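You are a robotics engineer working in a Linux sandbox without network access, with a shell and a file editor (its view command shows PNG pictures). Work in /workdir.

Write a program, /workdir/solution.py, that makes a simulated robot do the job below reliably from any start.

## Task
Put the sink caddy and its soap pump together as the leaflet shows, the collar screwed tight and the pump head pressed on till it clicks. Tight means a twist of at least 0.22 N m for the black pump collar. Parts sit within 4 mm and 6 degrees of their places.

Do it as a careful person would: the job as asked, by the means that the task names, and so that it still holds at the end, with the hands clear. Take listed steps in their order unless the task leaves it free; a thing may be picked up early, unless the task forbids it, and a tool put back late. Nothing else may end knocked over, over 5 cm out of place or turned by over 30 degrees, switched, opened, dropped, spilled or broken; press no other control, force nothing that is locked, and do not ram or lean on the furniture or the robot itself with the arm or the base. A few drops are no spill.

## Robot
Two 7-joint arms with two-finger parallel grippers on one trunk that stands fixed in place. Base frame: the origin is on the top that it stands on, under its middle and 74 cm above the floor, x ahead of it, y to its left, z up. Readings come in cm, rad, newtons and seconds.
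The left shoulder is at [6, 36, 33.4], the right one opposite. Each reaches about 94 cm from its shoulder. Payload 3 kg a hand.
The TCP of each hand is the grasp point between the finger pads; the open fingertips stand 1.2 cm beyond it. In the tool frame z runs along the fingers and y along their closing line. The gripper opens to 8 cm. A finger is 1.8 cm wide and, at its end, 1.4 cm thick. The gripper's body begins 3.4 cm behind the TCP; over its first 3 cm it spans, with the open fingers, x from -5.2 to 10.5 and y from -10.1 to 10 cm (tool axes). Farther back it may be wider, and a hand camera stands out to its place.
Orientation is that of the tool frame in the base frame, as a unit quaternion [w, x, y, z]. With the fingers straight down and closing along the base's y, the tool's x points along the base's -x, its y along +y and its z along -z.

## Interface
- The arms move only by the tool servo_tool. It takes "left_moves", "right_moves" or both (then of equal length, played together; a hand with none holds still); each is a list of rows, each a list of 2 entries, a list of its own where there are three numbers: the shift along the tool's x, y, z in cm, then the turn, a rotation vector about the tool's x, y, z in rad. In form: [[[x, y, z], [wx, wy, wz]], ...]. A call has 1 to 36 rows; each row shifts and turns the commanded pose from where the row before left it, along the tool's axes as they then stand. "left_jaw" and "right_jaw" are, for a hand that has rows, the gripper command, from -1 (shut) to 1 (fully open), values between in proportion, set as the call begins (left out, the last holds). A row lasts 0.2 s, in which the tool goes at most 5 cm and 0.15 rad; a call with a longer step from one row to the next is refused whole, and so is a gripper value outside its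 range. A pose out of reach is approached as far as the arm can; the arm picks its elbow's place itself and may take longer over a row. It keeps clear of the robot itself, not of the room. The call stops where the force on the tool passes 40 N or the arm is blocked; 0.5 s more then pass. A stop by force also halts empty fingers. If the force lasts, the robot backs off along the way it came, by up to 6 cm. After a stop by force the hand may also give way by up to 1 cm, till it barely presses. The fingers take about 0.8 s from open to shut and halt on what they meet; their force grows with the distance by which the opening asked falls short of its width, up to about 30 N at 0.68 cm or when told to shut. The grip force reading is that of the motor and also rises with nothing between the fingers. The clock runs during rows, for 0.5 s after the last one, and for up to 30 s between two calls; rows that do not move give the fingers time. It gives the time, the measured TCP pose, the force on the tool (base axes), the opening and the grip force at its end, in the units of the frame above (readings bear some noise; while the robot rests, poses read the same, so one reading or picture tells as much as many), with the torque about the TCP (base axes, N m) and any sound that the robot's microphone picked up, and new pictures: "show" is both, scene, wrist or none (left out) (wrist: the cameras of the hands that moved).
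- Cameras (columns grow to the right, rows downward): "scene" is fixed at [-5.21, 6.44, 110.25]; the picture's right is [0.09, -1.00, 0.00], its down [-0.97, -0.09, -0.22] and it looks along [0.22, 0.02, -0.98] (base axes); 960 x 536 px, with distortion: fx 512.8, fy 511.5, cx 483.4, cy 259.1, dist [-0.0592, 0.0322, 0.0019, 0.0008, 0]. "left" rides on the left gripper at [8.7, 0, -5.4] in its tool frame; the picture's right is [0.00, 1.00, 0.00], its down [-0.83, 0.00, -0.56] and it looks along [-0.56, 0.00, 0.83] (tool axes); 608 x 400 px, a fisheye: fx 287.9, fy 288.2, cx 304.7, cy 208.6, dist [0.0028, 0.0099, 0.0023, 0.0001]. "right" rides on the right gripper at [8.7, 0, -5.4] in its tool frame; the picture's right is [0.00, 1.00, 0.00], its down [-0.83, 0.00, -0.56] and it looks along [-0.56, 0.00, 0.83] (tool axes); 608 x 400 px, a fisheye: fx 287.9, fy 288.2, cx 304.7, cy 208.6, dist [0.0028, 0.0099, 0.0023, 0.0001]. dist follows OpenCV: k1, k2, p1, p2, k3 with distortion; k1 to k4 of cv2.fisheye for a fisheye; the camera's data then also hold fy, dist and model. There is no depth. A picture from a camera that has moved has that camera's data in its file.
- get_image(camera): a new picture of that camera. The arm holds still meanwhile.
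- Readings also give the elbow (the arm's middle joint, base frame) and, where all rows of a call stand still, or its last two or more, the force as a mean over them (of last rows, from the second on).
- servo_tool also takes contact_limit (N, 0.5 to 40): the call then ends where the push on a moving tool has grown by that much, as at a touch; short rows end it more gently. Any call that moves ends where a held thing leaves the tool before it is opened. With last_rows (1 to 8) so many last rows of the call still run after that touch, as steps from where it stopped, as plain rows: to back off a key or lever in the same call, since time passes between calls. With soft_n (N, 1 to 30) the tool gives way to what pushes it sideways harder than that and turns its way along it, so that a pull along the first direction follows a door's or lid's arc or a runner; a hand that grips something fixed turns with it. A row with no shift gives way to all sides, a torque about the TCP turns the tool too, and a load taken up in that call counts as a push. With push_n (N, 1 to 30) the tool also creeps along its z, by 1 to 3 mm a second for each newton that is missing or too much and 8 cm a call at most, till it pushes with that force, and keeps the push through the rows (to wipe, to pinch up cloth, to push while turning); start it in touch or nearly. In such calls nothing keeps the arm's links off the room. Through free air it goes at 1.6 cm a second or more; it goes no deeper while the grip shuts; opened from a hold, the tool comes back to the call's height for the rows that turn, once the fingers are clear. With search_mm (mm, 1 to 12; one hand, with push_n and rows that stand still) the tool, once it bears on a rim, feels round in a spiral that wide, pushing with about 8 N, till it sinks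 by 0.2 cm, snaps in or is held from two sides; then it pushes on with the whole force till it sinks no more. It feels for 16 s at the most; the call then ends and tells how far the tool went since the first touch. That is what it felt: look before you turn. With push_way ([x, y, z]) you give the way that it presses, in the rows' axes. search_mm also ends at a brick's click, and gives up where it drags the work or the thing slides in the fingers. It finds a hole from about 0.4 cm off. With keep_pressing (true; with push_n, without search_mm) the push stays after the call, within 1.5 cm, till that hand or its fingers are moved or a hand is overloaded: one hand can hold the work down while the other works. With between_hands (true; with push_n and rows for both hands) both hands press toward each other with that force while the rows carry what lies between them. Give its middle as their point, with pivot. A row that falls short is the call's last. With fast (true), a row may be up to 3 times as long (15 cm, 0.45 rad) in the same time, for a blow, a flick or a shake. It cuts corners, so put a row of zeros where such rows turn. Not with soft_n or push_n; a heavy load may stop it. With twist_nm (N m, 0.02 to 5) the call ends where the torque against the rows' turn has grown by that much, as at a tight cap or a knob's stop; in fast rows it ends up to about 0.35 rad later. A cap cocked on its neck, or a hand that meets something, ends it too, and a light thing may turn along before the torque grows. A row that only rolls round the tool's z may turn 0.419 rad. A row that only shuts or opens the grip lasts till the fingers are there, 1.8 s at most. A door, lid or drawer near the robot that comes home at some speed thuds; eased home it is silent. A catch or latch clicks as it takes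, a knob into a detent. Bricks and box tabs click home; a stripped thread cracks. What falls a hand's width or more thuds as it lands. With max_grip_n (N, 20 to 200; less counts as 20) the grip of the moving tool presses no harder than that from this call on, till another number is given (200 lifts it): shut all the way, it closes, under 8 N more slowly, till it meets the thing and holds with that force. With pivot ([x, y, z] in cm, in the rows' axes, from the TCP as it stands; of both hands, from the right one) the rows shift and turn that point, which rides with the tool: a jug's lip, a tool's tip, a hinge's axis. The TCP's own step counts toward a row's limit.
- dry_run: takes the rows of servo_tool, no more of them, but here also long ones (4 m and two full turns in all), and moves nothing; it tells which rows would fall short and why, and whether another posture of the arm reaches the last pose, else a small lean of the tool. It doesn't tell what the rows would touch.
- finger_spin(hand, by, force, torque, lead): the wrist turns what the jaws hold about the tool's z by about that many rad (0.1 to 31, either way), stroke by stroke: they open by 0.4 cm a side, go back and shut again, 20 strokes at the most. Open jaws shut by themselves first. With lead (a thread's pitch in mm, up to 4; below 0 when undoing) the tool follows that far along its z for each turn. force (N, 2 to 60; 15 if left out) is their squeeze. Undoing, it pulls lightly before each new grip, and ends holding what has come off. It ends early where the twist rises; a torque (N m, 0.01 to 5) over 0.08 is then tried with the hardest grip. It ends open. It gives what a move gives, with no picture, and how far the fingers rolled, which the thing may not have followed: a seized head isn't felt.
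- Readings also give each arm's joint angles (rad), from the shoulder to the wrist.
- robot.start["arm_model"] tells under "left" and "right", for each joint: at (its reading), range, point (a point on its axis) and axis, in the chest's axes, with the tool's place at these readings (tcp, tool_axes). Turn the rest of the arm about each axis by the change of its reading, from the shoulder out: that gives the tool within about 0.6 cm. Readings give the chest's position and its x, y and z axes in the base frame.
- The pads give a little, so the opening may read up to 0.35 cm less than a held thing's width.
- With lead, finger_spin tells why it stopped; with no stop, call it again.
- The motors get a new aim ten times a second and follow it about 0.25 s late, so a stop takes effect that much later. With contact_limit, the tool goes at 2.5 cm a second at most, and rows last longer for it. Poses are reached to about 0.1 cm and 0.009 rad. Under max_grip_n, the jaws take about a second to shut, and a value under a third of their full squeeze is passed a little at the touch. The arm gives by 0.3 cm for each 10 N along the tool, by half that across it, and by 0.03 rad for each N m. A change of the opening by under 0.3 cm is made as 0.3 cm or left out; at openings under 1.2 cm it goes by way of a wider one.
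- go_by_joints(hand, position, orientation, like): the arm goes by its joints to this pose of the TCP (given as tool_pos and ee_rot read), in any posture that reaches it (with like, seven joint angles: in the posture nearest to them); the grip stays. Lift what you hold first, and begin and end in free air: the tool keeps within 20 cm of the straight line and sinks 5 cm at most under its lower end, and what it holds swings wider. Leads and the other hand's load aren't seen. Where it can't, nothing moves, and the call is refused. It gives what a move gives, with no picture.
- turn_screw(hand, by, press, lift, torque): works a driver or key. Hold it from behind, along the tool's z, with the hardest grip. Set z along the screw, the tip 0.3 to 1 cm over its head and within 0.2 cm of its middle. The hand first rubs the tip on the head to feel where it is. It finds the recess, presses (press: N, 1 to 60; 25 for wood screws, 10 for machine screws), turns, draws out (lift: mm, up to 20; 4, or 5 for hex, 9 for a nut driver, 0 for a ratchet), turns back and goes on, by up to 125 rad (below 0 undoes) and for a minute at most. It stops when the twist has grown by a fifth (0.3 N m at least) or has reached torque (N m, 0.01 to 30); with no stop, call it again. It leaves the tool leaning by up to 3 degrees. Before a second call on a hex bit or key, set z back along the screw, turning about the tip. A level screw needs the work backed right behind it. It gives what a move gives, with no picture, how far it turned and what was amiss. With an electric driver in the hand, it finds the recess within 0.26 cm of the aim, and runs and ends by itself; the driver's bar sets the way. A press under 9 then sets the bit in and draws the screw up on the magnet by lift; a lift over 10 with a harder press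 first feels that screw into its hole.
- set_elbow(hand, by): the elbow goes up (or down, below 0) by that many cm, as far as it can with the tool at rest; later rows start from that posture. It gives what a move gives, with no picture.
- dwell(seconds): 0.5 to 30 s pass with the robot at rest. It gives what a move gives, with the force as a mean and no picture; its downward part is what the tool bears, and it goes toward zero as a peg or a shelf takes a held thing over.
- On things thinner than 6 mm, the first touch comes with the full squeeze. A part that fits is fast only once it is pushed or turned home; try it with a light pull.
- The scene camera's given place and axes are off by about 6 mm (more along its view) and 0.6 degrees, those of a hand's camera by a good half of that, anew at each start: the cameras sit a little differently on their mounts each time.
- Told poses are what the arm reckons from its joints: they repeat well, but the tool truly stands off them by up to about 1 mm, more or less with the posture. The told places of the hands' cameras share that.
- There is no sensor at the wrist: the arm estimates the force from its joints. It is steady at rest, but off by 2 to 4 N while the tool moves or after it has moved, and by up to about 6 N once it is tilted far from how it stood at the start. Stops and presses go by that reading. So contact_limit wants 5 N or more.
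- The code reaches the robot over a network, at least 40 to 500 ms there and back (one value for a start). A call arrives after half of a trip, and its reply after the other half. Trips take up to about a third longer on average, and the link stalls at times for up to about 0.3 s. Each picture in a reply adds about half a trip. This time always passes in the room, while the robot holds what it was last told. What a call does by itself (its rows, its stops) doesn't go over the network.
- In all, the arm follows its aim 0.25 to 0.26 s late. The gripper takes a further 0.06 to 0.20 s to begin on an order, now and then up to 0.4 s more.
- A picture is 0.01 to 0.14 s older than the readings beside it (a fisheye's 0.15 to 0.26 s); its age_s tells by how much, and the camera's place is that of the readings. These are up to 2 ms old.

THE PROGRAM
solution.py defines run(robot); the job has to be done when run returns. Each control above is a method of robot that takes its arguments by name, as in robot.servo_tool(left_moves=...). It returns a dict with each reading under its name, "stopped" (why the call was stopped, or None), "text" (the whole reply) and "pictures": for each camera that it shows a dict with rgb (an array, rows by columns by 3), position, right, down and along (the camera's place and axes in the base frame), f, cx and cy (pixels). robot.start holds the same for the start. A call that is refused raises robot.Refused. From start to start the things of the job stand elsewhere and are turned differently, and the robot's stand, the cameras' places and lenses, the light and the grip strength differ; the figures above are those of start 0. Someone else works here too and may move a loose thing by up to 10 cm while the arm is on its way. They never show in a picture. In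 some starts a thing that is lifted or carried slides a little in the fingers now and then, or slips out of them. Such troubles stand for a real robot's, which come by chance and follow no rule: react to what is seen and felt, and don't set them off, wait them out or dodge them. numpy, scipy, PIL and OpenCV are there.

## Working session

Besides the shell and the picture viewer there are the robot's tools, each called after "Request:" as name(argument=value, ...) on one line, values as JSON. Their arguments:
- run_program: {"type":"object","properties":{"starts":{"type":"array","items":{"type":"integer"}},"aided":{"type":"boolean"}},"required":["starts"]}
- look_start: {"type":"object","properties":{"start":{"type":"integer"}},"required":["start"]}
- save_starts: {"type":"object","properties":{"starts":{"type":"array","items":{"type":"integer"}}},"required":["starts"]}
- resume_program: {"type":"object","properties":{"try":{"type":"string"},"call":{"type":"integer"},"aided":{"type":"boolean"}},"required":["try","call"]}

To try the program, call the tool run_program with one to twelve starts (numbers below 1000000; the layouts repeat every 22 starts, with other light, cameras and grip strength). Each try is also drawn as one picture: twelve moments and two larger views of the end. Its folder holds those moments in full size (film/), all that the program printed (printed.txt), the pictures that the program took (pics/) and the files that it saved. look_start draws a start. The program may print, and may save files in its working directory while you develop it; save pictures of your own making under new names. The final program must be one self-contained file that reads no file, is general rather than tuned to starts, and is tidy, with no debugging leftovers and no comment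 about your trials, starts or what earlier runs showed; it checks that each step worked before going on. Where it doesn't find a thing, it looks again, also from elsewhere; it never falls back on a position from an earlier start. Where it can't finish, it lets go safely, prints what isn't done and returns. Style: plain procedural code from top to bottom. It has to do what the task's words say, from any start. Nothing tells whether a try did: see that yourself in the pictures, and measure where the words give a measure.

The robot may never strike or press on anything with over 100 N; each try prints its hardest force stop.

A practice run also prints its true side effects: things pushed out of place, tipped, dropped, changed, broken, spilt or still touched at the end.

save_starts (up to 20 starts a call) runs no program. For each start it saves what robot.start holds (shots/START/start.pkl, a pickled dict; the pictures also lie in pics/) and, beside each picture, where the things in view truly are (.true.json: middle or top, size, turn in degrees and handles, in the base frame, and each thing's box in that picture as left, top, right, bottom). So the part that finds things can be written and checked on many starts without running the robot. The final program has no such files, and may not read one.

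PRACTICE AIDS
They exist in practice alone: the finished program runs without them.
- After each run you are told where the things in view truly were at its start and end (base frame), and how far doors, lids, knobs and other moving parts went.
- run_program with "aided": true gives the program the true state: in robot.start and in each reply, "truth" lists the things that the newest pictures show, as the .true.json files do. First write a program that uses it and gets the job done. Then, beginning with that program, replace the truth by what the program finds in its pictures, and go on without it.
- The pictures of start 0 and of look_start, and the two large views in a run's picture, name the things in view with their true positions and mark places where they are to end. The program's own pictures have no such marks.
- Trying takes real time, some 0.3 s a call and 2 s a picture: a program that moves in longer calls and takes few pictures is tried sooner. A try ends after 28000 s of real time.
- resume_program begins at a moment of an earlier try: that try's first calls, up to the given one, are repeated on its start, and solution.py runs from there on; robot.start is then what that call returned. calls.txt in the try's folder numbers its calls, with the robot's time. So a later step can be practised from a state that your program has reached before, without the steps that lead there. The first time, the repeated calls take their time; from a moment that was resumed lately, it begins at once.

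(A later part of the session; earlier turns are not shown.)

```bash
cd /workdir && cat src/65_watch.py src/70_plan.py src/75_stock.py
```

```text
# ---------------------------------------------------------------- choosing where to look from

def imagined_view(hand, tool, joints):
    other = OTHER[hand]
    return variant(world.samples[hand], tools={hand: tool, other: tool_now(other)},
                   balls={hand: ball_places(hand, joints)[0], other: ball_places(other, joints_now(other))[0]},
                   boxes={hand: hand_boxes(8), other: hand_boxes(gap_now(other))})


def share_seen(view, point, things):
    """How much of a small cloud round the point these things and the robot leave in view."""
    toward = unit(camera_pose(view)[:3, 3] - point)
    return in_sight(point + toward * 1.5 + np.vstack([np.eye(3), -np.eye(3), [[0, 0, 0]]]) * 0.8, view, things).mean()


def watch(hand, point, cost_of, distances=(17, 21, 26, 32), ignore=(), others=None, content=1.8):
    """Bring the hand's camera to see the point; cost_of rates rays from the camera to the point."""
    lens = world.mounts[hand] @ world.lenses[hand]
    blockers = [t for t in world.things.values() if t.name not in ignore]
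    tree = obstacles()
    rays = np.array([turn([-down * DEG, side * DEG, 0])[:3, 2] for side in (0, -30, 30) for down in (0, -18, 18)])
    spots = moved(lens, (rays[:, None] * np.array(distances)[:, None]).reshape(-1, 3))
    tools = [shift(point) @ fingers_down(yaw * DEG, pitch * DEG) @ shift(-spot)
             for yaw in range(0, 360, 15) for pitch in range(-45, 46, 15) for spot in spots]
    tools = np.array([tool_now(hand)] + tools)
    cameras = tools @ lens
    rays = point - cameras[:, :3, 3]
    costs = (cost_of(unit(rays)) + np.linalg.norm(rays, axis=1) / 7 + 1.5 * angle_between(rays, cameras[:, :3, 2]) ** 2
             + 0.5 * lean_cost(tools) + 2 * ramp(tools[:, 2, 3], 12, 4) + shun(hand, tools))
    others = joints_now(OTHER[hand]) if others is None else others
    set_jaws(hand, 8)
    if costs[0] < costs.min() + content and share_seen(imagined_view(hand, tools[0], joints_now(hand)), point, blockers) > 0.8:
        if arms_apart(hand, ball_places(hand, joints_now(hand)), others)[0] > 0:
            return
    order = 1 + np.argsort(costs[1:] + world.random.random(len(costs) - 1) * 0.6)[:1500]
    theirs = ball_places(OTHER[hand], others).reshape(-1, 3)
    order = order[cdist(tools[order, :3, 3] - tools[order, :3, 2] * 7, theirs).min(axis=1) > 12]
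    best = Record(cost=np.inf)
    for batch in np.array_split(order, max(1, len(order) // 60)):
        if len(batch) == 0 or costs[batch].min() + 1.0 > best.cost:
            break
        batch = batch[hand_room(tools[batch], 8, tree) > 2]
        if len(batch) == 0:
            continue
        routes, extra = postures(hand, tools[batch, None], tree, others)
        for k in np.argsort(extra + costs[batch]):
            cost = extra[k] + costs[batch[k]]
            if cost < best.cost:
                cost += 8 * (1 - share_seen(imagined_view(hand, tools[batch[k]], routes[k, 0]), point, blockers))
            if cost < best.cost:
                best = Record(cost=cost, tool=tools[batch[k]], joints=routes[k, 0])
    if not np.isfinite(best.cost):
        raise Trouble(f'the {hand} camera finds no place to look from')
    note('watch', hand, best.cost, best.tool[:3, 3], best.joints)  # DEV
    travel(hand, best.tool, best.joints)


def glance(hand, point, cost_of, **options):
    """A list with the view of the point, or an empty one if the camera can't get there."""
    for _ in range(2):
        try:
            watch(hand, point, cost_of, **options)
            return [take_view(hand)]
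        except Trouble as trouble:
            note('no glance:', trouble)  # DEV
            if 'stopped' in str(trouble):
                raise
    return []


def from_bearing(bearing, slope):
    """A cost for rays that do not run toward this bearing and downward by this slope."""
    wanted = moved(turn(Z * bearing * DEG) @ turn(Y * slope * DEG), X)
    return lambda rays: 10 * angle_between(rays, wanted) ** 2


def from_afresh(views, point):
    """A cost for rays that run much like those of these views."""
    before = [point - camera_pose(view)[:3, 3] for view in views]
    return lambda rays: 6 * (np.arcsin(-rays[:, 2]) - 0.95) ** 2 + sum(6 * np.exp(-(angle_between(rays, ray) / 0.7) ** 2) for ray in before)


def from_aside(ray, axis, slope=0.5):
    """A cost for rays that tell little more than this one does of a shift across the axis."""
    blind = unit(ray - axis * (ray @ axis))
    return lambda rays: 7 * (rays @ blind) ** 2 + 4 * (np.arcsin(-rays[:, 2]) - slope) ** 2


# ---------------------------------------------------------------- choosing grips

# For each kind: the turns about its axis that look alike, and its grips (bearing, width between the pads, heights).
HOLDS = {
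    'bottle': (4, [(0, 5.6, (8.2, 6.5, 5.0))]),
    'barrel': (24, [(0, 2.18, (11.55, 11.9))]),
    'ball': (24, [(0, 1.4, (0.85,))]),
    'spring': (24, [(0, 1.45, (2.05, 1.75))]),
    'plunger': (24, [(0, 0.9, (3.7, 3.1))]),
    'collar': (24, [(0, 3.75, (2.05, 1.6))]),
    'head': (1, [(bearing, 2.6, (1.3,)) for bearing in (0, 180, 20, -20, 160, 200, 38, -38, 142, 218)]),
    'post': (2, [(0, 1.4, (11.5,)), (90, 1.4, (11.5,))]),
    'rail': (24, [(0, 1.75, (19.45,))]),
    'cup': (24, [(0, 5.6, (3.4,))]),
    'grid': (2, [(90, 5.6, (1.2,))]),
    'brush': (24, [(0, 3.34, (6.4,))]),
    'stone': (2, [(90, 3.8, (1.6,))])}
BACK_OFF = 7.0


def alike(thing):
    """The turns after which the thing looks the same."""
    count, middle = HOLDS[thing.kind][0], thing.shape.middle
    turns = [turn(Z * 2 * np.pi * k / count) for k in range(count)]
    tips = {'ball': np.array([0, 15, -15, 30, -30]) * DEG, 'spring': (0, np.pi), 'stone': (0, np.pi)}.get(thing.kind, (0,))
    return np.array([one @ turn_about(middle, Y * tip) for tip in tips for one in turns])


def grips(thing):
    """Ways to hold the thing: the tool's pose in its axes, the width between the pads and a cost."""
    found = []
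    for bearing, width, heights in HOLDS[thing.kind][1]:
        for rank, height in enumerate(heights):
            for pitch in (0,) if thing.kind == 'ball' else range(-105, 106, 15):
                for across, deep in ((0, 0.5), (0, 0.85), (0.55 * np.sign(pitch), 0.85), (-0.55 * np.sign(pitch), 0.85))[:4 if pitch else 2]:
                    pose = shift(Z * height) @ fingers_down(bearing * DEG, pitch * DEG) @ shift(-across, 0, -deep)
                    if box_room(moved(inverse(pose), thing.shape.cloud), width + 0.25) > 0:
                        found.append(Record(pose=pose, width=width, open=min(8, width + 1.6),
                                            cost=0.4 * rank + 1.2 * (deep - 0.5) + abs(across) + 0.2 * bool(bearing % 90)))
    return found


def lean_cost(tools):
    """Upright hands are the easiest to place."""
    return 1.1 * angle_between(tools[..., :3, 2], -Z) ** 2


def best_chain(hand, chains, costs, tree):
    """Of these chains of tool poses, the one that costs least with its arm's posture: number, joints and cost."""
    order = np.argsort(costs)[:np.isfinite(costs).sum()][:16]
    if len(order) == 0:
        return Record(cost=np.inf)
    routes, extra = postures(hand, chains[order], tree, world.arms[OTHER[hand]].rest)
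    extra += costs[order] + shun(hand, chains[order, 0])
    return Record(number=order[extra.argmin()], joints=routes[extra.argmin()], cost=extra.min(), chain=chains[order[extra.argmin()]])


def shun(hand, tools):
    """A cost for poses like those at which this hand has met trouble."""
    cost = np.zeros(len(tools))
    for other, tool in world.troubles:
        apart = np.linalg.norm(tools[:, :3, 3] - tool[:3, 3], axis=1) / 8 + np.linalg.norm(turn_of(tools @ inverse(tool)), axis=1) / 0.6
        cost += 4 * np.exp(-apart ** 2) * (other == hand)
    return cost


def chain_costs(chains, gap, scene):
    """What it costs the hand to pass these chains of poses; the second of each is the tightest."""
    costs = lean_cost(chains[:, 1])
    for k in (1, 0, *range(2, chains.shape[1])):
        free = np.flatnonzero(np.isfinite(costs))
        if len(free):
            costs[free[hand_room(chains[free, k], gap, scene.all) < (0.07 if k == 1 else 0.3)]] = np.inf
    for k in np.flatnonzero(np.isfinite(costs)):
        costs[k] += 2.5 * np.exp(-box_room(moved(inverse(chains[k, 1]), scene.others.data), gap) / 0.6)
    return costs


def make_scene(skip, close=()):
    return Record(all=obstacles(skip), others=obstacles([*skip, *close], BOARD_TOP + 0.1))


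def pick_options(thing, grip, scene):
    tools = thing.pose @ alike(thing) @ grip.pose
    lift = shift(Z * (7.5 if thing.kind == 'barrel' else 5))
    chains = np.stack([tools @ shift(-Z * BACK_OFF), tools, lift @ tools, tools @ shift(-Z * 2.5)], axis=1)
    return chains, chain_costs(chains, grip.open, scene)


def place_options(thing, grip, seat, scene):
    """The chains of tool poses that set the thing into the seat; it is let go early where the fingers need it."""
    poses = seat.pose @ alike(thing)
    for early in np.arange(0, seat.early + 0.01, 0.2):
        tools = shift(-seat.way * early) @ poses @ grip.pose
        chains = np.stack([shift(-seat.way * (seat.depth + 3)) @ poses @ grip.pose, tools, tools @ shift(-Z * BACK_OFF), tools @ shift(-Z * 2.5)], axis=1)
        costs = chain_costs(chains, min(8, grip.width + 1.0), scene) + early + 1.2 * (tools[:, :3, 0] @ Y) ** 2
        if np.isfinite(costs).any():
            break
    return chains, costs


def make_seat(pose, depth, on=(), way=-Z, early=0.0):
    """Where a thing is to go: it comes along way, and is depth cm from its pose when it enters the things it is set on."""
    return Record(pose=pose, depth=depth, on=on, way=np.asarray(way, float), early=early)


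def plan_move(thing, seat, hands):
    """The best hand and grip to take the thing to the seat (None: there is none); the first hand is preferred."""
    there, here = make_scene([thing.name], seat.on), make_scene([thing.name])
    turns, options = alike(thing), []
    for grip in grips(thing):
        least = lean_cost(thing.pose @ turns @ grip.pose).min() + lean_cost(seat.pose @ turns @ grip.pose).min()
        options.append((grip.cost + least, len(options), grip))
    best = None
    for least, _, grip in sorted(options):
        if best and 1.5 * least + 1.2 > best.cost or least > 7:
            break
        pick_chains, pick_costs = pick_options(thing, grip, here)
        if not np.isfinite(pick_costs.min()):
            continue
        place_chains, place_costs = place_options(thing, grip, seat, there)
        for rank, hand in enumerate(hands):
            cost = grip.cost + 2.0 * rank
            if not cost + pick_costs.min() + place_costs.min() + 0.7 < (best.cost if best else np.inf):
                continue
            pick = best_chain(hand, pick_chains, pick_costs, here.all)
            place = best_chain(hand, place_chains, place_costs, there.all) if np.isfinite(pick.cost) else pick
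            cost += pick.cost + place.cost
            if cost < (best.cost if best else np.inf):
                best = Record(hand=hand, grip=grip, cost=cost, pick=pick, turn=turns[pick.number], place=place)
    return best


# ---------------------------------------------------------------- keeping track of the things

PUMP = ('bottle', 'barrel', 'ball', 'spring', 'plunger', 'collar', 'head')
CADDY = ('post 1', 'post 2', 'rail', 'cup', 'grid', 'stone', 'brush')
CLEAREST_FIRST = ('barrel', 'post 1', 'post 2', 'rail', 'cup', 'grid', 'brush', 'stone', 'collar', 'spring', 'plunger', 'bottle', 'head', 'ball')
# What the left hand's camera looks at, from the base's middle (x, y, bearing, slope, distance); the right one mirrors it.
TOUR = ((-14, 31, 180, 78, 32), (-2, 38, 90, 55, 38), (10, 31, 0, 65, 34), (17, 18, -35, 55, 34),
        (-8, 16, -120, 65, 32), (0, 0, -90, 55, 28), (0, 0, 0, 75, 28), (0, 0, 70, 60, 28))
STEADY = [0.04] * 3 + [0.001] * 3
UNSURE = [0.12] * 3 + [0.002] * 3


def hands_for(spot):
    return HANDS if spot[1] > 0 else HANDS[::-1]


def nudges(views, spread):
    return [loosen(view, 'nudge', np.zeros(3), spread) for view in views]


def rise(height):
    """Keep the hands above this height from now on."""
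    for hand in HANDS:
        lowest = moved(tool_now(hand), box_corners(*hand_boxes(gap_now(hand))))[:, 2].min()
        way = [shift(Z * up) @ world.aims[hand] for up in np.linspace(0, height + 1 - lowest, 8)]
        if lowest < height and hand_room(way, gap_now(hand), around(hand))[1:].min() > 0.5:
            servo(hand, way[-1:], 2.0)
    world.floor = height


def survey():
    """Views of the whole table."""
    views = []
    for hand, side in zip(HANDS, (1, -1)):
        park(OTHER[hand])
        for x, y, bearing, slope, far in TOUR:
            views += glance(hand, world.origin + [x, side * y, 1], from_bearing(side * bearing, slope), distances=(far, far + 6), content=0)
    park(HANDS[1])
    return views


def look_round(name, spot, distances, count):
    """Views of the spot from different sides."""
    views = []
    for hand in hands_for(spot):
        if not views and not held_by(hand):
            if not held_by(OTHER[hand]):
                park(OTHER[hand])
            for _ in range(count):
                views += glance(hand, spot, from_afresh(views, spot), distances=distances, ignore=[name], content=0)
    return views


def look_closely(thing):
    """The thing as it is found in views from near."""
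    world.things[thing.name], world.floor = thing, world.lowest
    views = look_round(thing.name, middle_of(thing), tuple(max(far, 4 * thing.shape.radius) for far in (17, 21, 26)), 2)
    return search(thing.name, views, middle_of(thing), 1 + thing.shape.radius) if views else variant(thing, belief=0.0)


def find(name):
    """Look for a thing afresh, first round where it was and then all over the table; every find is looked at from near."""
    best = variant(world.things[name], belief=0.0)
    spot, world.decoys = middle_of(best) * [1, 1, 0], []
    for reach in (14, 60, 60):
        world.things.pop(name, None)
        rise(max(world.lowest, min(14, 2 * best.shape.radius + 2)))
        views = survey() if reach > 20 else look_round(name, spot + Z * 2, (28, 34), 3)
        for _ in range(3 if views else 0):
            thing = search(name, views, world.origin if reach > 20 else spot, reach)
            if thing.belief < 0.15:
                break
            world.decoys.append((name, middle_of(thing)))
            decoys, world.decoys = world.decoys, []
            best = max(best, look_closely(thing), key=lambda find: find.belief)
            world.decoys = decoys
            if best.belief > (0.42 if reach < 20 else 0.32):
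                world.things[name], world.decoys = best, []
                return best
    world.things[name], world.floor, world.decoys = variant(best, belief=0.0), world.lowest, []
    raise Trouble(f'the {name} is not to be found')


def find_base():
    """A first idea of where the base is: from the fixed camera or, failing that, from the hands'."""
    ahead = np.array([32.0, 0, 0])
    views = [take_view('scene')]
    for hand in (*HANDS, None):
        base = search('base', views, ahead, 30)
        if base.belief > 0.3:
            return base
        if hand:
            views = [view for view in views if view.hand] + glance(hand, ahead, from_bearing(0, 75), distances=(42, 48))
            park(hand)
    raise Trouble('the base is not to be found')


def take_stock():
    """Find everything, and learn how the hands' cameras sit on their mounts."""
    things = world.things
    for hand in HANDS[::-1]:
        park(hand)
    things['base'] = find_base()
    world.origin, world.floor, world.lowest = things['base'].pose[:3, 3] * [1, 1, 0], 15.0, 15.0
    views = survey()
    for name, side, reach in (('base', 0, 5), ('pump board', 30, 16), ('caddy board', -30, 16)):
        things[name] = search(name, views, world.origin + Y * side, reach)
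    plates = [things[name] for name in LEVELS]
    loose = [loosen_thing(plate, [1, 1, 0.03, 0.001, 0.001, 0.03]) for plate in plates]
    loose += [loosen(world.mounts, hand, world.lenses[hand][:3, 3], [0.3] * 3 + [0.006] * 3) for hand in HANDS]
    adjust(plates, views, loose + nudges(views, STEADY), (8, 5, 3, 2))
    note('plates', *[(t.name, middle_of(t), round(edge_support(t, views)[0], 2), tr(t.name)) for t in plates])  # DEV
    if min(edge_support(plate, views)[0] for plate in plates) < 0.25:
        raise Trouble('the base and the boards are not clear to see')
    world.origin = things['base'].pose[:3, 3] * [1, 1, 0]
    leaflet, spot = make_thing('leaflet', np.eye(4)), world.origin + X * 30
    chosen = [view for side in (-15, 15) for view in best_views(views, spot + [-8, side, 3], 3)]
    prepare(leaflet, chosen)
    if match_at(leaflet, chosen, rest_poses(leaflet, spot), square(14, 0.5)) > 0.3:
        things['leaflet'] = leaflet
    note('leaflet', 'leaflet' in things, middle_of(leaflet), edge_support(leaflet, chosen), tr('leaflet'))  # DEV
    for name in CLEAREST_FIRST:
        things[name] = search(name, views, things[BOARDS[name in CADDY]].pose[:3, 3], 32)
    del views, chosen, loose
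    for name in CLEAREST_FIRST:
        if things[name].belief < 0.3:
            find(name)
    world.floor = world.lowest = 0.0


def follow_base(views):
    """The base is loose: find where it has slid to, with all that is built on it."""
    base = world.things['base']
    before, was = base.pose, edge_support(base, views)
    adjust([base], views, [loosen_thing(base, [0.4, 0.4, 0.001, 0.0001, 0.0001, 0.02])] + nudges(views, STEADY), (10, 6, 4, 2.5, 1.5))
    support, length = edge_support(base, views)
    note('base', middle_of(base), turn_of(base.pose)[2] / DEG, was[0], support, length, tr('base'))  # DEV
    if support < 0.3 and length > 200:
        found = search('base', views, before[:3, 3], 12)
        world.things['base'], base.pose = base, found.pose if found.belief > 0.35 else before
    for name in world.built:
        world.things[name].pose = base.pose @ inverse(before) @ world.things[name].pose
```

```bash
cd /workdir && cat src/80_handle.py src/85_places.py
```

```text
# ---------------------------------------------------------------- picking up and setting in

def grip_of(thing):
    """How the thing is held now."""
    return Record(pose=inverse(thing.pose), width=thing.width)


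def matched(thing, pose):
    """Of the poses in which the thing looks as it does in this one, the one that is turned least from how it is now."""
    now, count = pose_of(thing), HOLDS[thing.kind][0]
    if thing.kind == 'ball':
        return shift(moved(pose, thing.shape.middle) - middle_of(thing)) @ now
    if count <= 4:
        return min(pose @ alike(thing), key=lambda other: np.linalg.norm(turn_of(other @ inverse(now))))
    pose = min(pose @ alike(thing)[::count], key=lambda other: angle_between(other[:3, 2], now[:3, 2]))
    now = turn(turn_between(now[:3, 2], pose[:3, 2])) @ now
    return shift((pose - now)[:3, 3]) @ now


def onto(thing, pose):
    """The tool's pose that puts the held thing there."""
    return matched(thing, pose) @ inverse(thing.pose)


def confirm(thing, views):
    """Fit the thing in these views of it; it has to be about where it was thought to be."""
    prepare(thing, views)
    before, lean = thing.pose, 0.02
    spread = [0.4, 0.4, 0.06, lean, lean, 0.001 if HOLDS[thing.kind][0] > 4 and abs(thing.pose[2, 2]) > 0.7 else 0.1]
    adjust([thing], views, [loosen_thing(thing, spread)] + nudges(views, STEADY), (8, 5, 3, 2, 1.5))
    if thing.kind == 'post':
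        find_hole(thing, views)
    seen = belief(thing, views)
    dev_fit('confirm', [thing], views, None, seen, thing.belief)  # DEV
    if seen < np.clip(0.65 * thing.belief, 0.2, 0.42):
        thing.pose, thing.belief = before, 0.0
        raise Trouble(f'the {thing.name} is not where it was')
    if np.abs(moved(thing.pose, thing.rough.cloud) - moved(before, thing.rough.cloud)).max() > 1:
        raise Trouble(f'the {thing.name} lies differently')


def pick(thing, plan):
    """Take the thing as planned and lift it."""
    hand, grip, views = plan.hand, plan.grip, []
    thing.pose = thing.pose @ plan.turn
    make_way(hand, plan.pick.joints)
    set_jaws(hand, max(grip.open, gap_now(hand)))
    travel(hand, plan.pick.chain[0], plan.pick.joints[0])
    set_jaws(hand, grip.open)
    for back in (2.5, 0):
        views.append(take_view(hand))
        confirm(thing, views[-2:])
        glide(hand, [thing.pose @ grip.pose @ shift(-Z * back)], 0.8 if back else 0.4, contact_limit=9)
    set_jaws(hand, 0)
    note('gripped', thing.name, gap_now(hand), grip.width, force_now(hand))  # DEV
    if abs(gap_now(hand) - grip.width + 0.12) > 0.35:
        set_jaws(hand, grip.open)
        thing.belief = 0.0
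        raise Trouble(f'the {thing.name} was not gripped')
    off = inverse(tool_now(hand)) @ thing.pose @ grip.pose
    thing.pose = shift(off[:3, 3] * [1, 0, 1]) @ turn(turn_of(off) * Y) @ inverse(grip.pose)
    thing.hand, thing.width, thing.awkward = hand, gap_now(hand) + 0.12, False
    lift = plan.pick.chain[2] @ inverse(plan.pick.chain[1])
    glide(hand, [shift(Z * 1.0) @ world.aims[hand], lift @ world.aims[hand]])
    check_held(thing)


def check_held(thing):
    if gap_now(thing.hand) < thing.width - 0.6:
        raise Trouble(f'the {thing.name} slipped out')


def in_hand_spread(thing):
    return [0.3, 0.04, 0.3, 0.015, 0.12, 0.1 if thing.kind == 'head' else 0.015]


def find_in_hand(thing, views):
    """Find how the thing sits between the fingers, where it may have slid or turned."""
    check_held(thing)
    tool, free, tries = tool_now(thing.hand), variant(thing, hand=None), []
    prepare(free, views)
    slides = square(1.8, 0.15)[:, [0, 2, 1]]
    for angle in np.arange(-3, 4) * min(0.16, 0.7 / thing.shape.radius) if thing.kind != 'ball' else [0]:
        free.pose = tool @ turn(Y * angle) @ thing.pose
        scores = stroke_share(free, views, slides @ tool[:3, :3].T, with_neighbours([free]))
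        scores *= (1 - 0.05 * np.linalg.norm(slides, axis=1) - 0.2 * abs(angle))
        tries.append((scores.max(), shift(slides[scores.argmax()]) @ turn(Y * angle) @ thing.pose))
    fits = []
    for thing.pose in [thing.pose] + [pose for _, pose in sorted(tries, key=lambda entry: -entry[0])[:2]]:
        adjust([thing], views, [loosen_thing(thing, in_hand_spread(thing))], (5, 3, 2))
        fits.append((edge_support(thing, views)[0] - 0.08 * bool(fits), thing.pose))
    note('in hand', thing.name, *[(round(s, 2), moved(p, thing.shape.middle), round(turn_of(p @ inverse(fits[0][1]))[1] / DEG)) for s, p in fits])  # DEV
    thing.pose = max(fits, key=lambda entry: entry[0])[1]


def bring(thing, seat_of):
    """Carry the held thing to just before its seat; the arm's postures for setting it in are returned."""
    hand = thing.hand
    for there in (False, True):
        view = take_view(hand)
        find_in_hand(thing, [view])
        if there:
            follow_base([view])
        seat = seat_of(thing.name)
        chains, costs = place_options(thing, grip_of(thing), seat, make_scene([thing.name], seat.on))
        costs += 3 * there * np.linalg.norm(turn_of(chains[:, 0] @ inverse(tool_now(hand))), axis=1)
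        place = best_chain(hand, chains, costs, around(hand))
        if not np.isfinite(place.cost):
            thing.awkward = True
            raise Trouble(f'the {thing.name} cannot be set in as it is held')
        make_way(hand, place.joints)
        if there and np.abs(place.joints[0] - joints_now(hand)).max() < 0.6 and np.abs(place.chain[0] - tool_now(hand)).max() < 2.5:
            glide(hand, [place.chain[0]], contact_limit=9)
        else:
            travel(hand, place.chain[0], place.joints[0])
    return place.joints


def measure(thing, targets, point, views):
    """Fit the held thing and what it is to go into, round the point."""
    find_in_hand(thing, views)
    loose = [loosen_thing(thing, in_hand_spread(thing))] + nudges([view for view in views if view.hand != thing.hand], UNSURE)
    for target in targets:
        lean = {'plunger': 0.01, 'post': 0.015, 'barrel': 0.005, 'base': 0.0005}.get(target.kind, 0.003)
        loose.append(loosen(target, 'pose', point, [0.12, 0.12, 0.02 if target.kind == 'base' else 0.1, lean, lean, 0.002]))
    adjust([thing, *targets], views, loose, (6, 4, 3, 2, 1.5), point)
    dev_fit('both', [thing, *targets], views, point)  # DEV


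def line_up(thing, seat_of, gate, postures):
    """Hold the thing just before the gate, in line with it as both hands' cameras see it."""
    hand, observer = thing.hand, OTHER[thing.hand]
    seat = seat_of(thing.name)
    glide(hand, [shift(-seat.way * (gate.depth + 1.1)) @ onto(thing, seat.pose)], 0.6, contact_limit=8)
    point = moved(seat.pose, Z * gate.height) - seat.way * gate.depth
    options = dict(ignore=[thing.name, *seat.on], others=postures)
    views = []
    if thing.kind == 'rail':
        views += glance(observer, point, from_aside(X, seat.way, 0.9), content=0.5, **options)
    ray = unit(point - (camera_pose(views[0]) if views else tool_now(hand) @ world.lenses[hand])[:3, 3])
    aside = glance(observer, point, from_aside(ray, seat.way), **options)
    for _ in range(4):
        measure(thing, [world.things[name] for name in gate.targets], point, [take_view(hand), *views, *aside])
        seat = seat_of(thing.name)
        goal = shift(-seat.way * (gate.depth + 0.5)) @ onto(thing, seat.pose)
        miss = moved(goal @ thing.pose, Z * gate.height) - moved(pose_of(thing), Z * gate.height)
        note('miss', thing.name, miss)  # DEV
        glide(hand, [goal], 0.3, contact_limit=8)
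        if np.linalg.norm(np.cross(miss, seat.way)) < gate.slack:
            return
        aside = [take_view(observer)] if aside else []
        views = []


def slide(thing, seat, depth, force=10):
    """Move the held thing on till it is depth cm from its seat, feeling for the hole if it meets a rim; False if it sticks."""
    hand = thing.hand
    tool = shift(-seat.way * depth) @ onto(thing, seat.pose)
    stop = servo(hand, [tool], 0.15 if np.linalg.norm((tool - tool_now(hand))[:3, 3]) < 5 else 0.3, contact_limit=7)
    short = (tool - tool_now(hand))[:3, 3] @ seat.way
    note('slid', thing.name, stop, 'short', short, force_now(hand), (tool_now(hand) - tool)[:3, 3])  # DEV
    check_held(thing)
    if short > 0.3 and seat.way[2] < -0.9:
        servo(hand, [], still=2, push_n=force, search_mm=4, push_way=(seat.way @ tool_now(hand)[:3, :3]).tolist())
        short = (tool - tool_now(hand))[:3, 3] @ seat.way
        note('searched', world.reply['stopped'], 'short', short, force_now(hand), (tool_now(hand) - tool)[:3, 3], dev_text())  # DEV
        check_held(thing)
    return short < 0.3


def let_go(thing):
    hand = thing.hand
    thing.hand, thing.pose = None, pose_of(thing)
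    set_jaws(hand, min(8, thing.width + 1.0))
    glide(hand, [world.aims[hand] @ shift(-Z * 2), world.aims[hand] @ shift(-Z * BACK_OFF)])


def recover():
    """After a trouble: note what has been lost, and draw empty hands back from things."""
    world.floor = world.lowest
    for hand in HANDS:
        servo(hand, [], still=1)
        for thing in held_by(hand):
            if gap_now(hand) < thing.width - 0.6:
                thing.hand, thing.pose, thing.belief = None, pose_of(thing), 0.0
                set_jaws(hand, min(8, thing.width + 1))
        ways = [world.aims[hand], world.aims[hand] @ shift(-Z * 5), shift(Z * 5) @ world.aims[hand]]
        room = hand_room(ways, gap_now(hand), around(hand), load_of(hand))
        if not held_by(hand) and room[0] < 2 and room[1:].max() > room[0]:
            servo(hand, [ways[1 if room[1] > room[2] - 1 else 2]], 1.0, contact_limit=12)


# ---------------------------------------------------------------- where the leaflet wants the things

# For each thing: what it rests on and where, in the base's axes; how far above that it is let go, how deep it has then
# gone in, and how much sooner it may be let go.
PLACES = {
    'bottle': ('base', (D['bx'], D['by'], 0.63), 0, 1.77, 0.4),
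    'barrel': ('bottle', (0, 0, 1.0), 0, 10.6, 0.8),
    'ball': ('barrel', (0, 0, 7.0), 4.8, 0, 0.4),
    'spring': ('barrel', (0, 0, 8.4), 2.3, 1.1, 0.6),
    'plunger': ('barrel', (0, 0, 10.6), 0, 1.2, 0.6),
    'collar': ('barrel', (0, 0, 9.4), 0.9, 4.6, 0.2),
    'head': ('collar', (0, 0, 4.35), 0, 1.15, 0),
    'post 1': ('base', (D['sx'], D['sy1'], 0.4), 0, 2.0, 0.4),
    'post 2': ('base', (D['sx'], D['sy2'], 0.4), 0, 2.0, 0.4),
    'cup': ('base', (D['cx'], D['cy'], 1.1), 0, 1.3, 0.4),
    'grid': ('base', (D['gx'], D['gy'], 1.86), 0, 0.5, 0.2),
    'stone': ('base', (D['gx'], D['gy'], 3.2), 0, 0.5, 0.2),
    'brush': ('cup', (0, 0, 0.4), 0, 3.6, 0.6)}
RAIL_IN = 18.37
LAY_ROLL = 33 * DEG


def place_of(name):
    """The pose in which the thing is to end."""
    things = world.things
    if name == 'rail':
        far, near = (moved(things[post].pose, Z * D['oz']) for post in ('post 1', 'post 2'))
        return shift(near + unit(far - near) * (RAIL_IN - D['ow'])) @ turn(turn_between(Z, near - far))
    parent, offset = PLACES[name][:2]
    pose = things['base'].pose.copy()
    pose[:3, 3] = things[parent].pose[:3, 3] + pose[:3, :3] @ offset
    if name in ('ball', 'spring', 'plunger', 'collar'):
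        pose[:2, 3] = moved(things['barrel'].pose, Z * D['yz'])[:2]
    return pose


def seat_of(name):
    """Where and how the thing is let go. The rail leaves no room for an upright hand, so grid and stone are laid in aslant."""
    place = place_of(name)
    if name == 'rail':
        return make_seat(place, RAIL_IN, ['post 1', 'post 2'], -place[:3, 2])
    parent, _, lift, depth, early = PLACES[name]
    if name in ('grid', 'stone'):
        half, back, up = (D['gw'], 0.65, 0.6) if name == 'grid' else (D['ew'], -0.65, -0.1)
        place = place @ shift(-half - back, 0, up) @ turn(-Y * LAY_ROLL) @ shift(half, 0, 0)
    return make_seat(shift(Z * lift) @ place, depth, [parent, 'grid'] if name in CADDY else [parent, *PUMP], early=early)


def setting_hands(name):
    """The hands that may set the thing in, the better one first; the rail's has to leave room for the other's camera."""
    return HANDS if name in PUMP else ('right',) if name == 'rail' else HANDS[::-1]


def gates_of(name):
    """The narrow places on the way in: how far from the seat, which height of the thing enters what, and the slack there."""
    if name == 'rail':
        return [Record(depth=depth, height=0, targets=[post], slack=0.15)
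                for depth, post in ((RAIL_IN, 'post 2'), (RAIL_IN - D['sy1'] + D['sy2'], 'post 1'))]
    parent, _, _, depth, _ = PLACES[name]
    height = D['tz'] if name == 'barrel' else 0
    return [Record(depth=depth - height, height=height, targets=[parent], slack=0.25 if name in ('grid', 'stone', 'brush') else 0.12)]


def misfit(thing):
    """How far the thing's middle is from its place, in the base's axes, and by what angle it is turned from it."""
    place = place_of(thing.name)
    offset = (middle_of(thing) - moved(place, thing.shape.middle)) @ world.things['base'].pose[:3, :3]
    return offset, np.linalg.norm(turn_of(matched(thing, place) @ inverse(pose_of(thing))))


def views_of(point, ignore):
    """A view of the point by each hand, from where it is if that will do."""
    views = []
    for hand in sorted(HANDS, key=lambda hand: np.linalg.norm(tool_now(hand)[:3, 3] - point)):
        views += glance(hand, point, from_afresh(views, point), ignore=ignore, content=6)
    return views


def fit_at_place(name, lifts=(0,)):
    """Look at the thing with both hands' cameras and fit it at its place, or as it was let go; returns its misfit."""
    thing = world.things[name]
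    top = moved(place_of(name), thing.shape.middle) + Z * thing.shape.middle[2] * 0.8 * (name != 'rail')
    views = views_of(top, [name, *seat_of(name).on])
    follow_base(views)
    prepare(thing, views)
    starts = [shift(Z * lift) @ matched(thing, place_of(name)) for lift in lifts] + [thing.pose]
    fits, lean = [], min(0.05, 0.15 / thing.shape.radius)
    for thing.pose in starts:
        adjust([thing], views, [loosen_thing(thing, [0.2, 0.2, 0.2, lean, lean, 0.06])] + nudges(views, STEADY), (5, 3, 2, 1.5))
        fits.append((belief(thing, views) * (0.9 if fits else 1), thing.pose))
    thing.belief, thing.pose = max(fits, key=lambda entry: entry[0])
    dev_fit('after', [thing], views, top, np.array([fit[0] for fit in fits]), *misfit(thing))  # DEV
    return misfit(thing) if thing.belief > 0.2 else (np.full(3, np.inf), np.inf)


def in_bore(name):
    """Whether the ball or the spring is seen deep in the barrel, from straight above."""
    thing, mouth = world.things[name], moved(world.things['barrel'].pose, Z * D['yz'])
    thing.pose = place_of(name)
    hand = min(HANDS, key=lambda hand: np.linalg.norm(tool_now(hand)[:3, 3] - mouth))
    views = glance(hand, mouth, lambda rays: 300 * angle_between(rays, -Z) ** 2, distances=(13, 15), ignore=PUMP, content=0)
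    if views:
        prepare(thing, views)
        dev_fit('bore', [world.things['barrel']], views, mouth, belief(thing, views), world.heard, size=1.6)  # DEV
    return 'thud' not in world.heard


def in_place(name):
    """Whether the thing is seen to sit in its place; the collar need not be screwed down yet."""
    if name in ('ball', 'spring'):
        return in_bore(name)
    offset, angle = fit_at_place(name, {'collar': (0.9, 0), 'head': (0, 0.8), 'grid': (0, 0.5)}.get(name, (0,)))
    for _ in range(3 if name in ('grid', 'stone') else 0):
        if -2 < offset[0] < 0.1 and abs(offset[1]) < 0.5 and angle < 0.3 and (offset[0] < -0.18 or offset[2] > 0.18 or angle > 3.5 * DEG):
            push_back(world.things[name], max(-offset[0], 0.1))
            offset, angle = fit_at_place(name)
    if name == 'collar':
        return np.linalg.norm(offset[:2]) < 0.4 and -0.3 < offset[2] < 1.5 and angle < 10 * DEG
    if name == 'head':
        return np.linalg.norm(offset[:2]) < 0.45 and -0.4 < offset[2] < 1.1 and angle < 0.6
    return np.linalg.norm(offset[:2]) < (0.32 if name == 'stone' else 0.45) and abs(offset[2]) < 0.35 and angle < 5 * DEG
```

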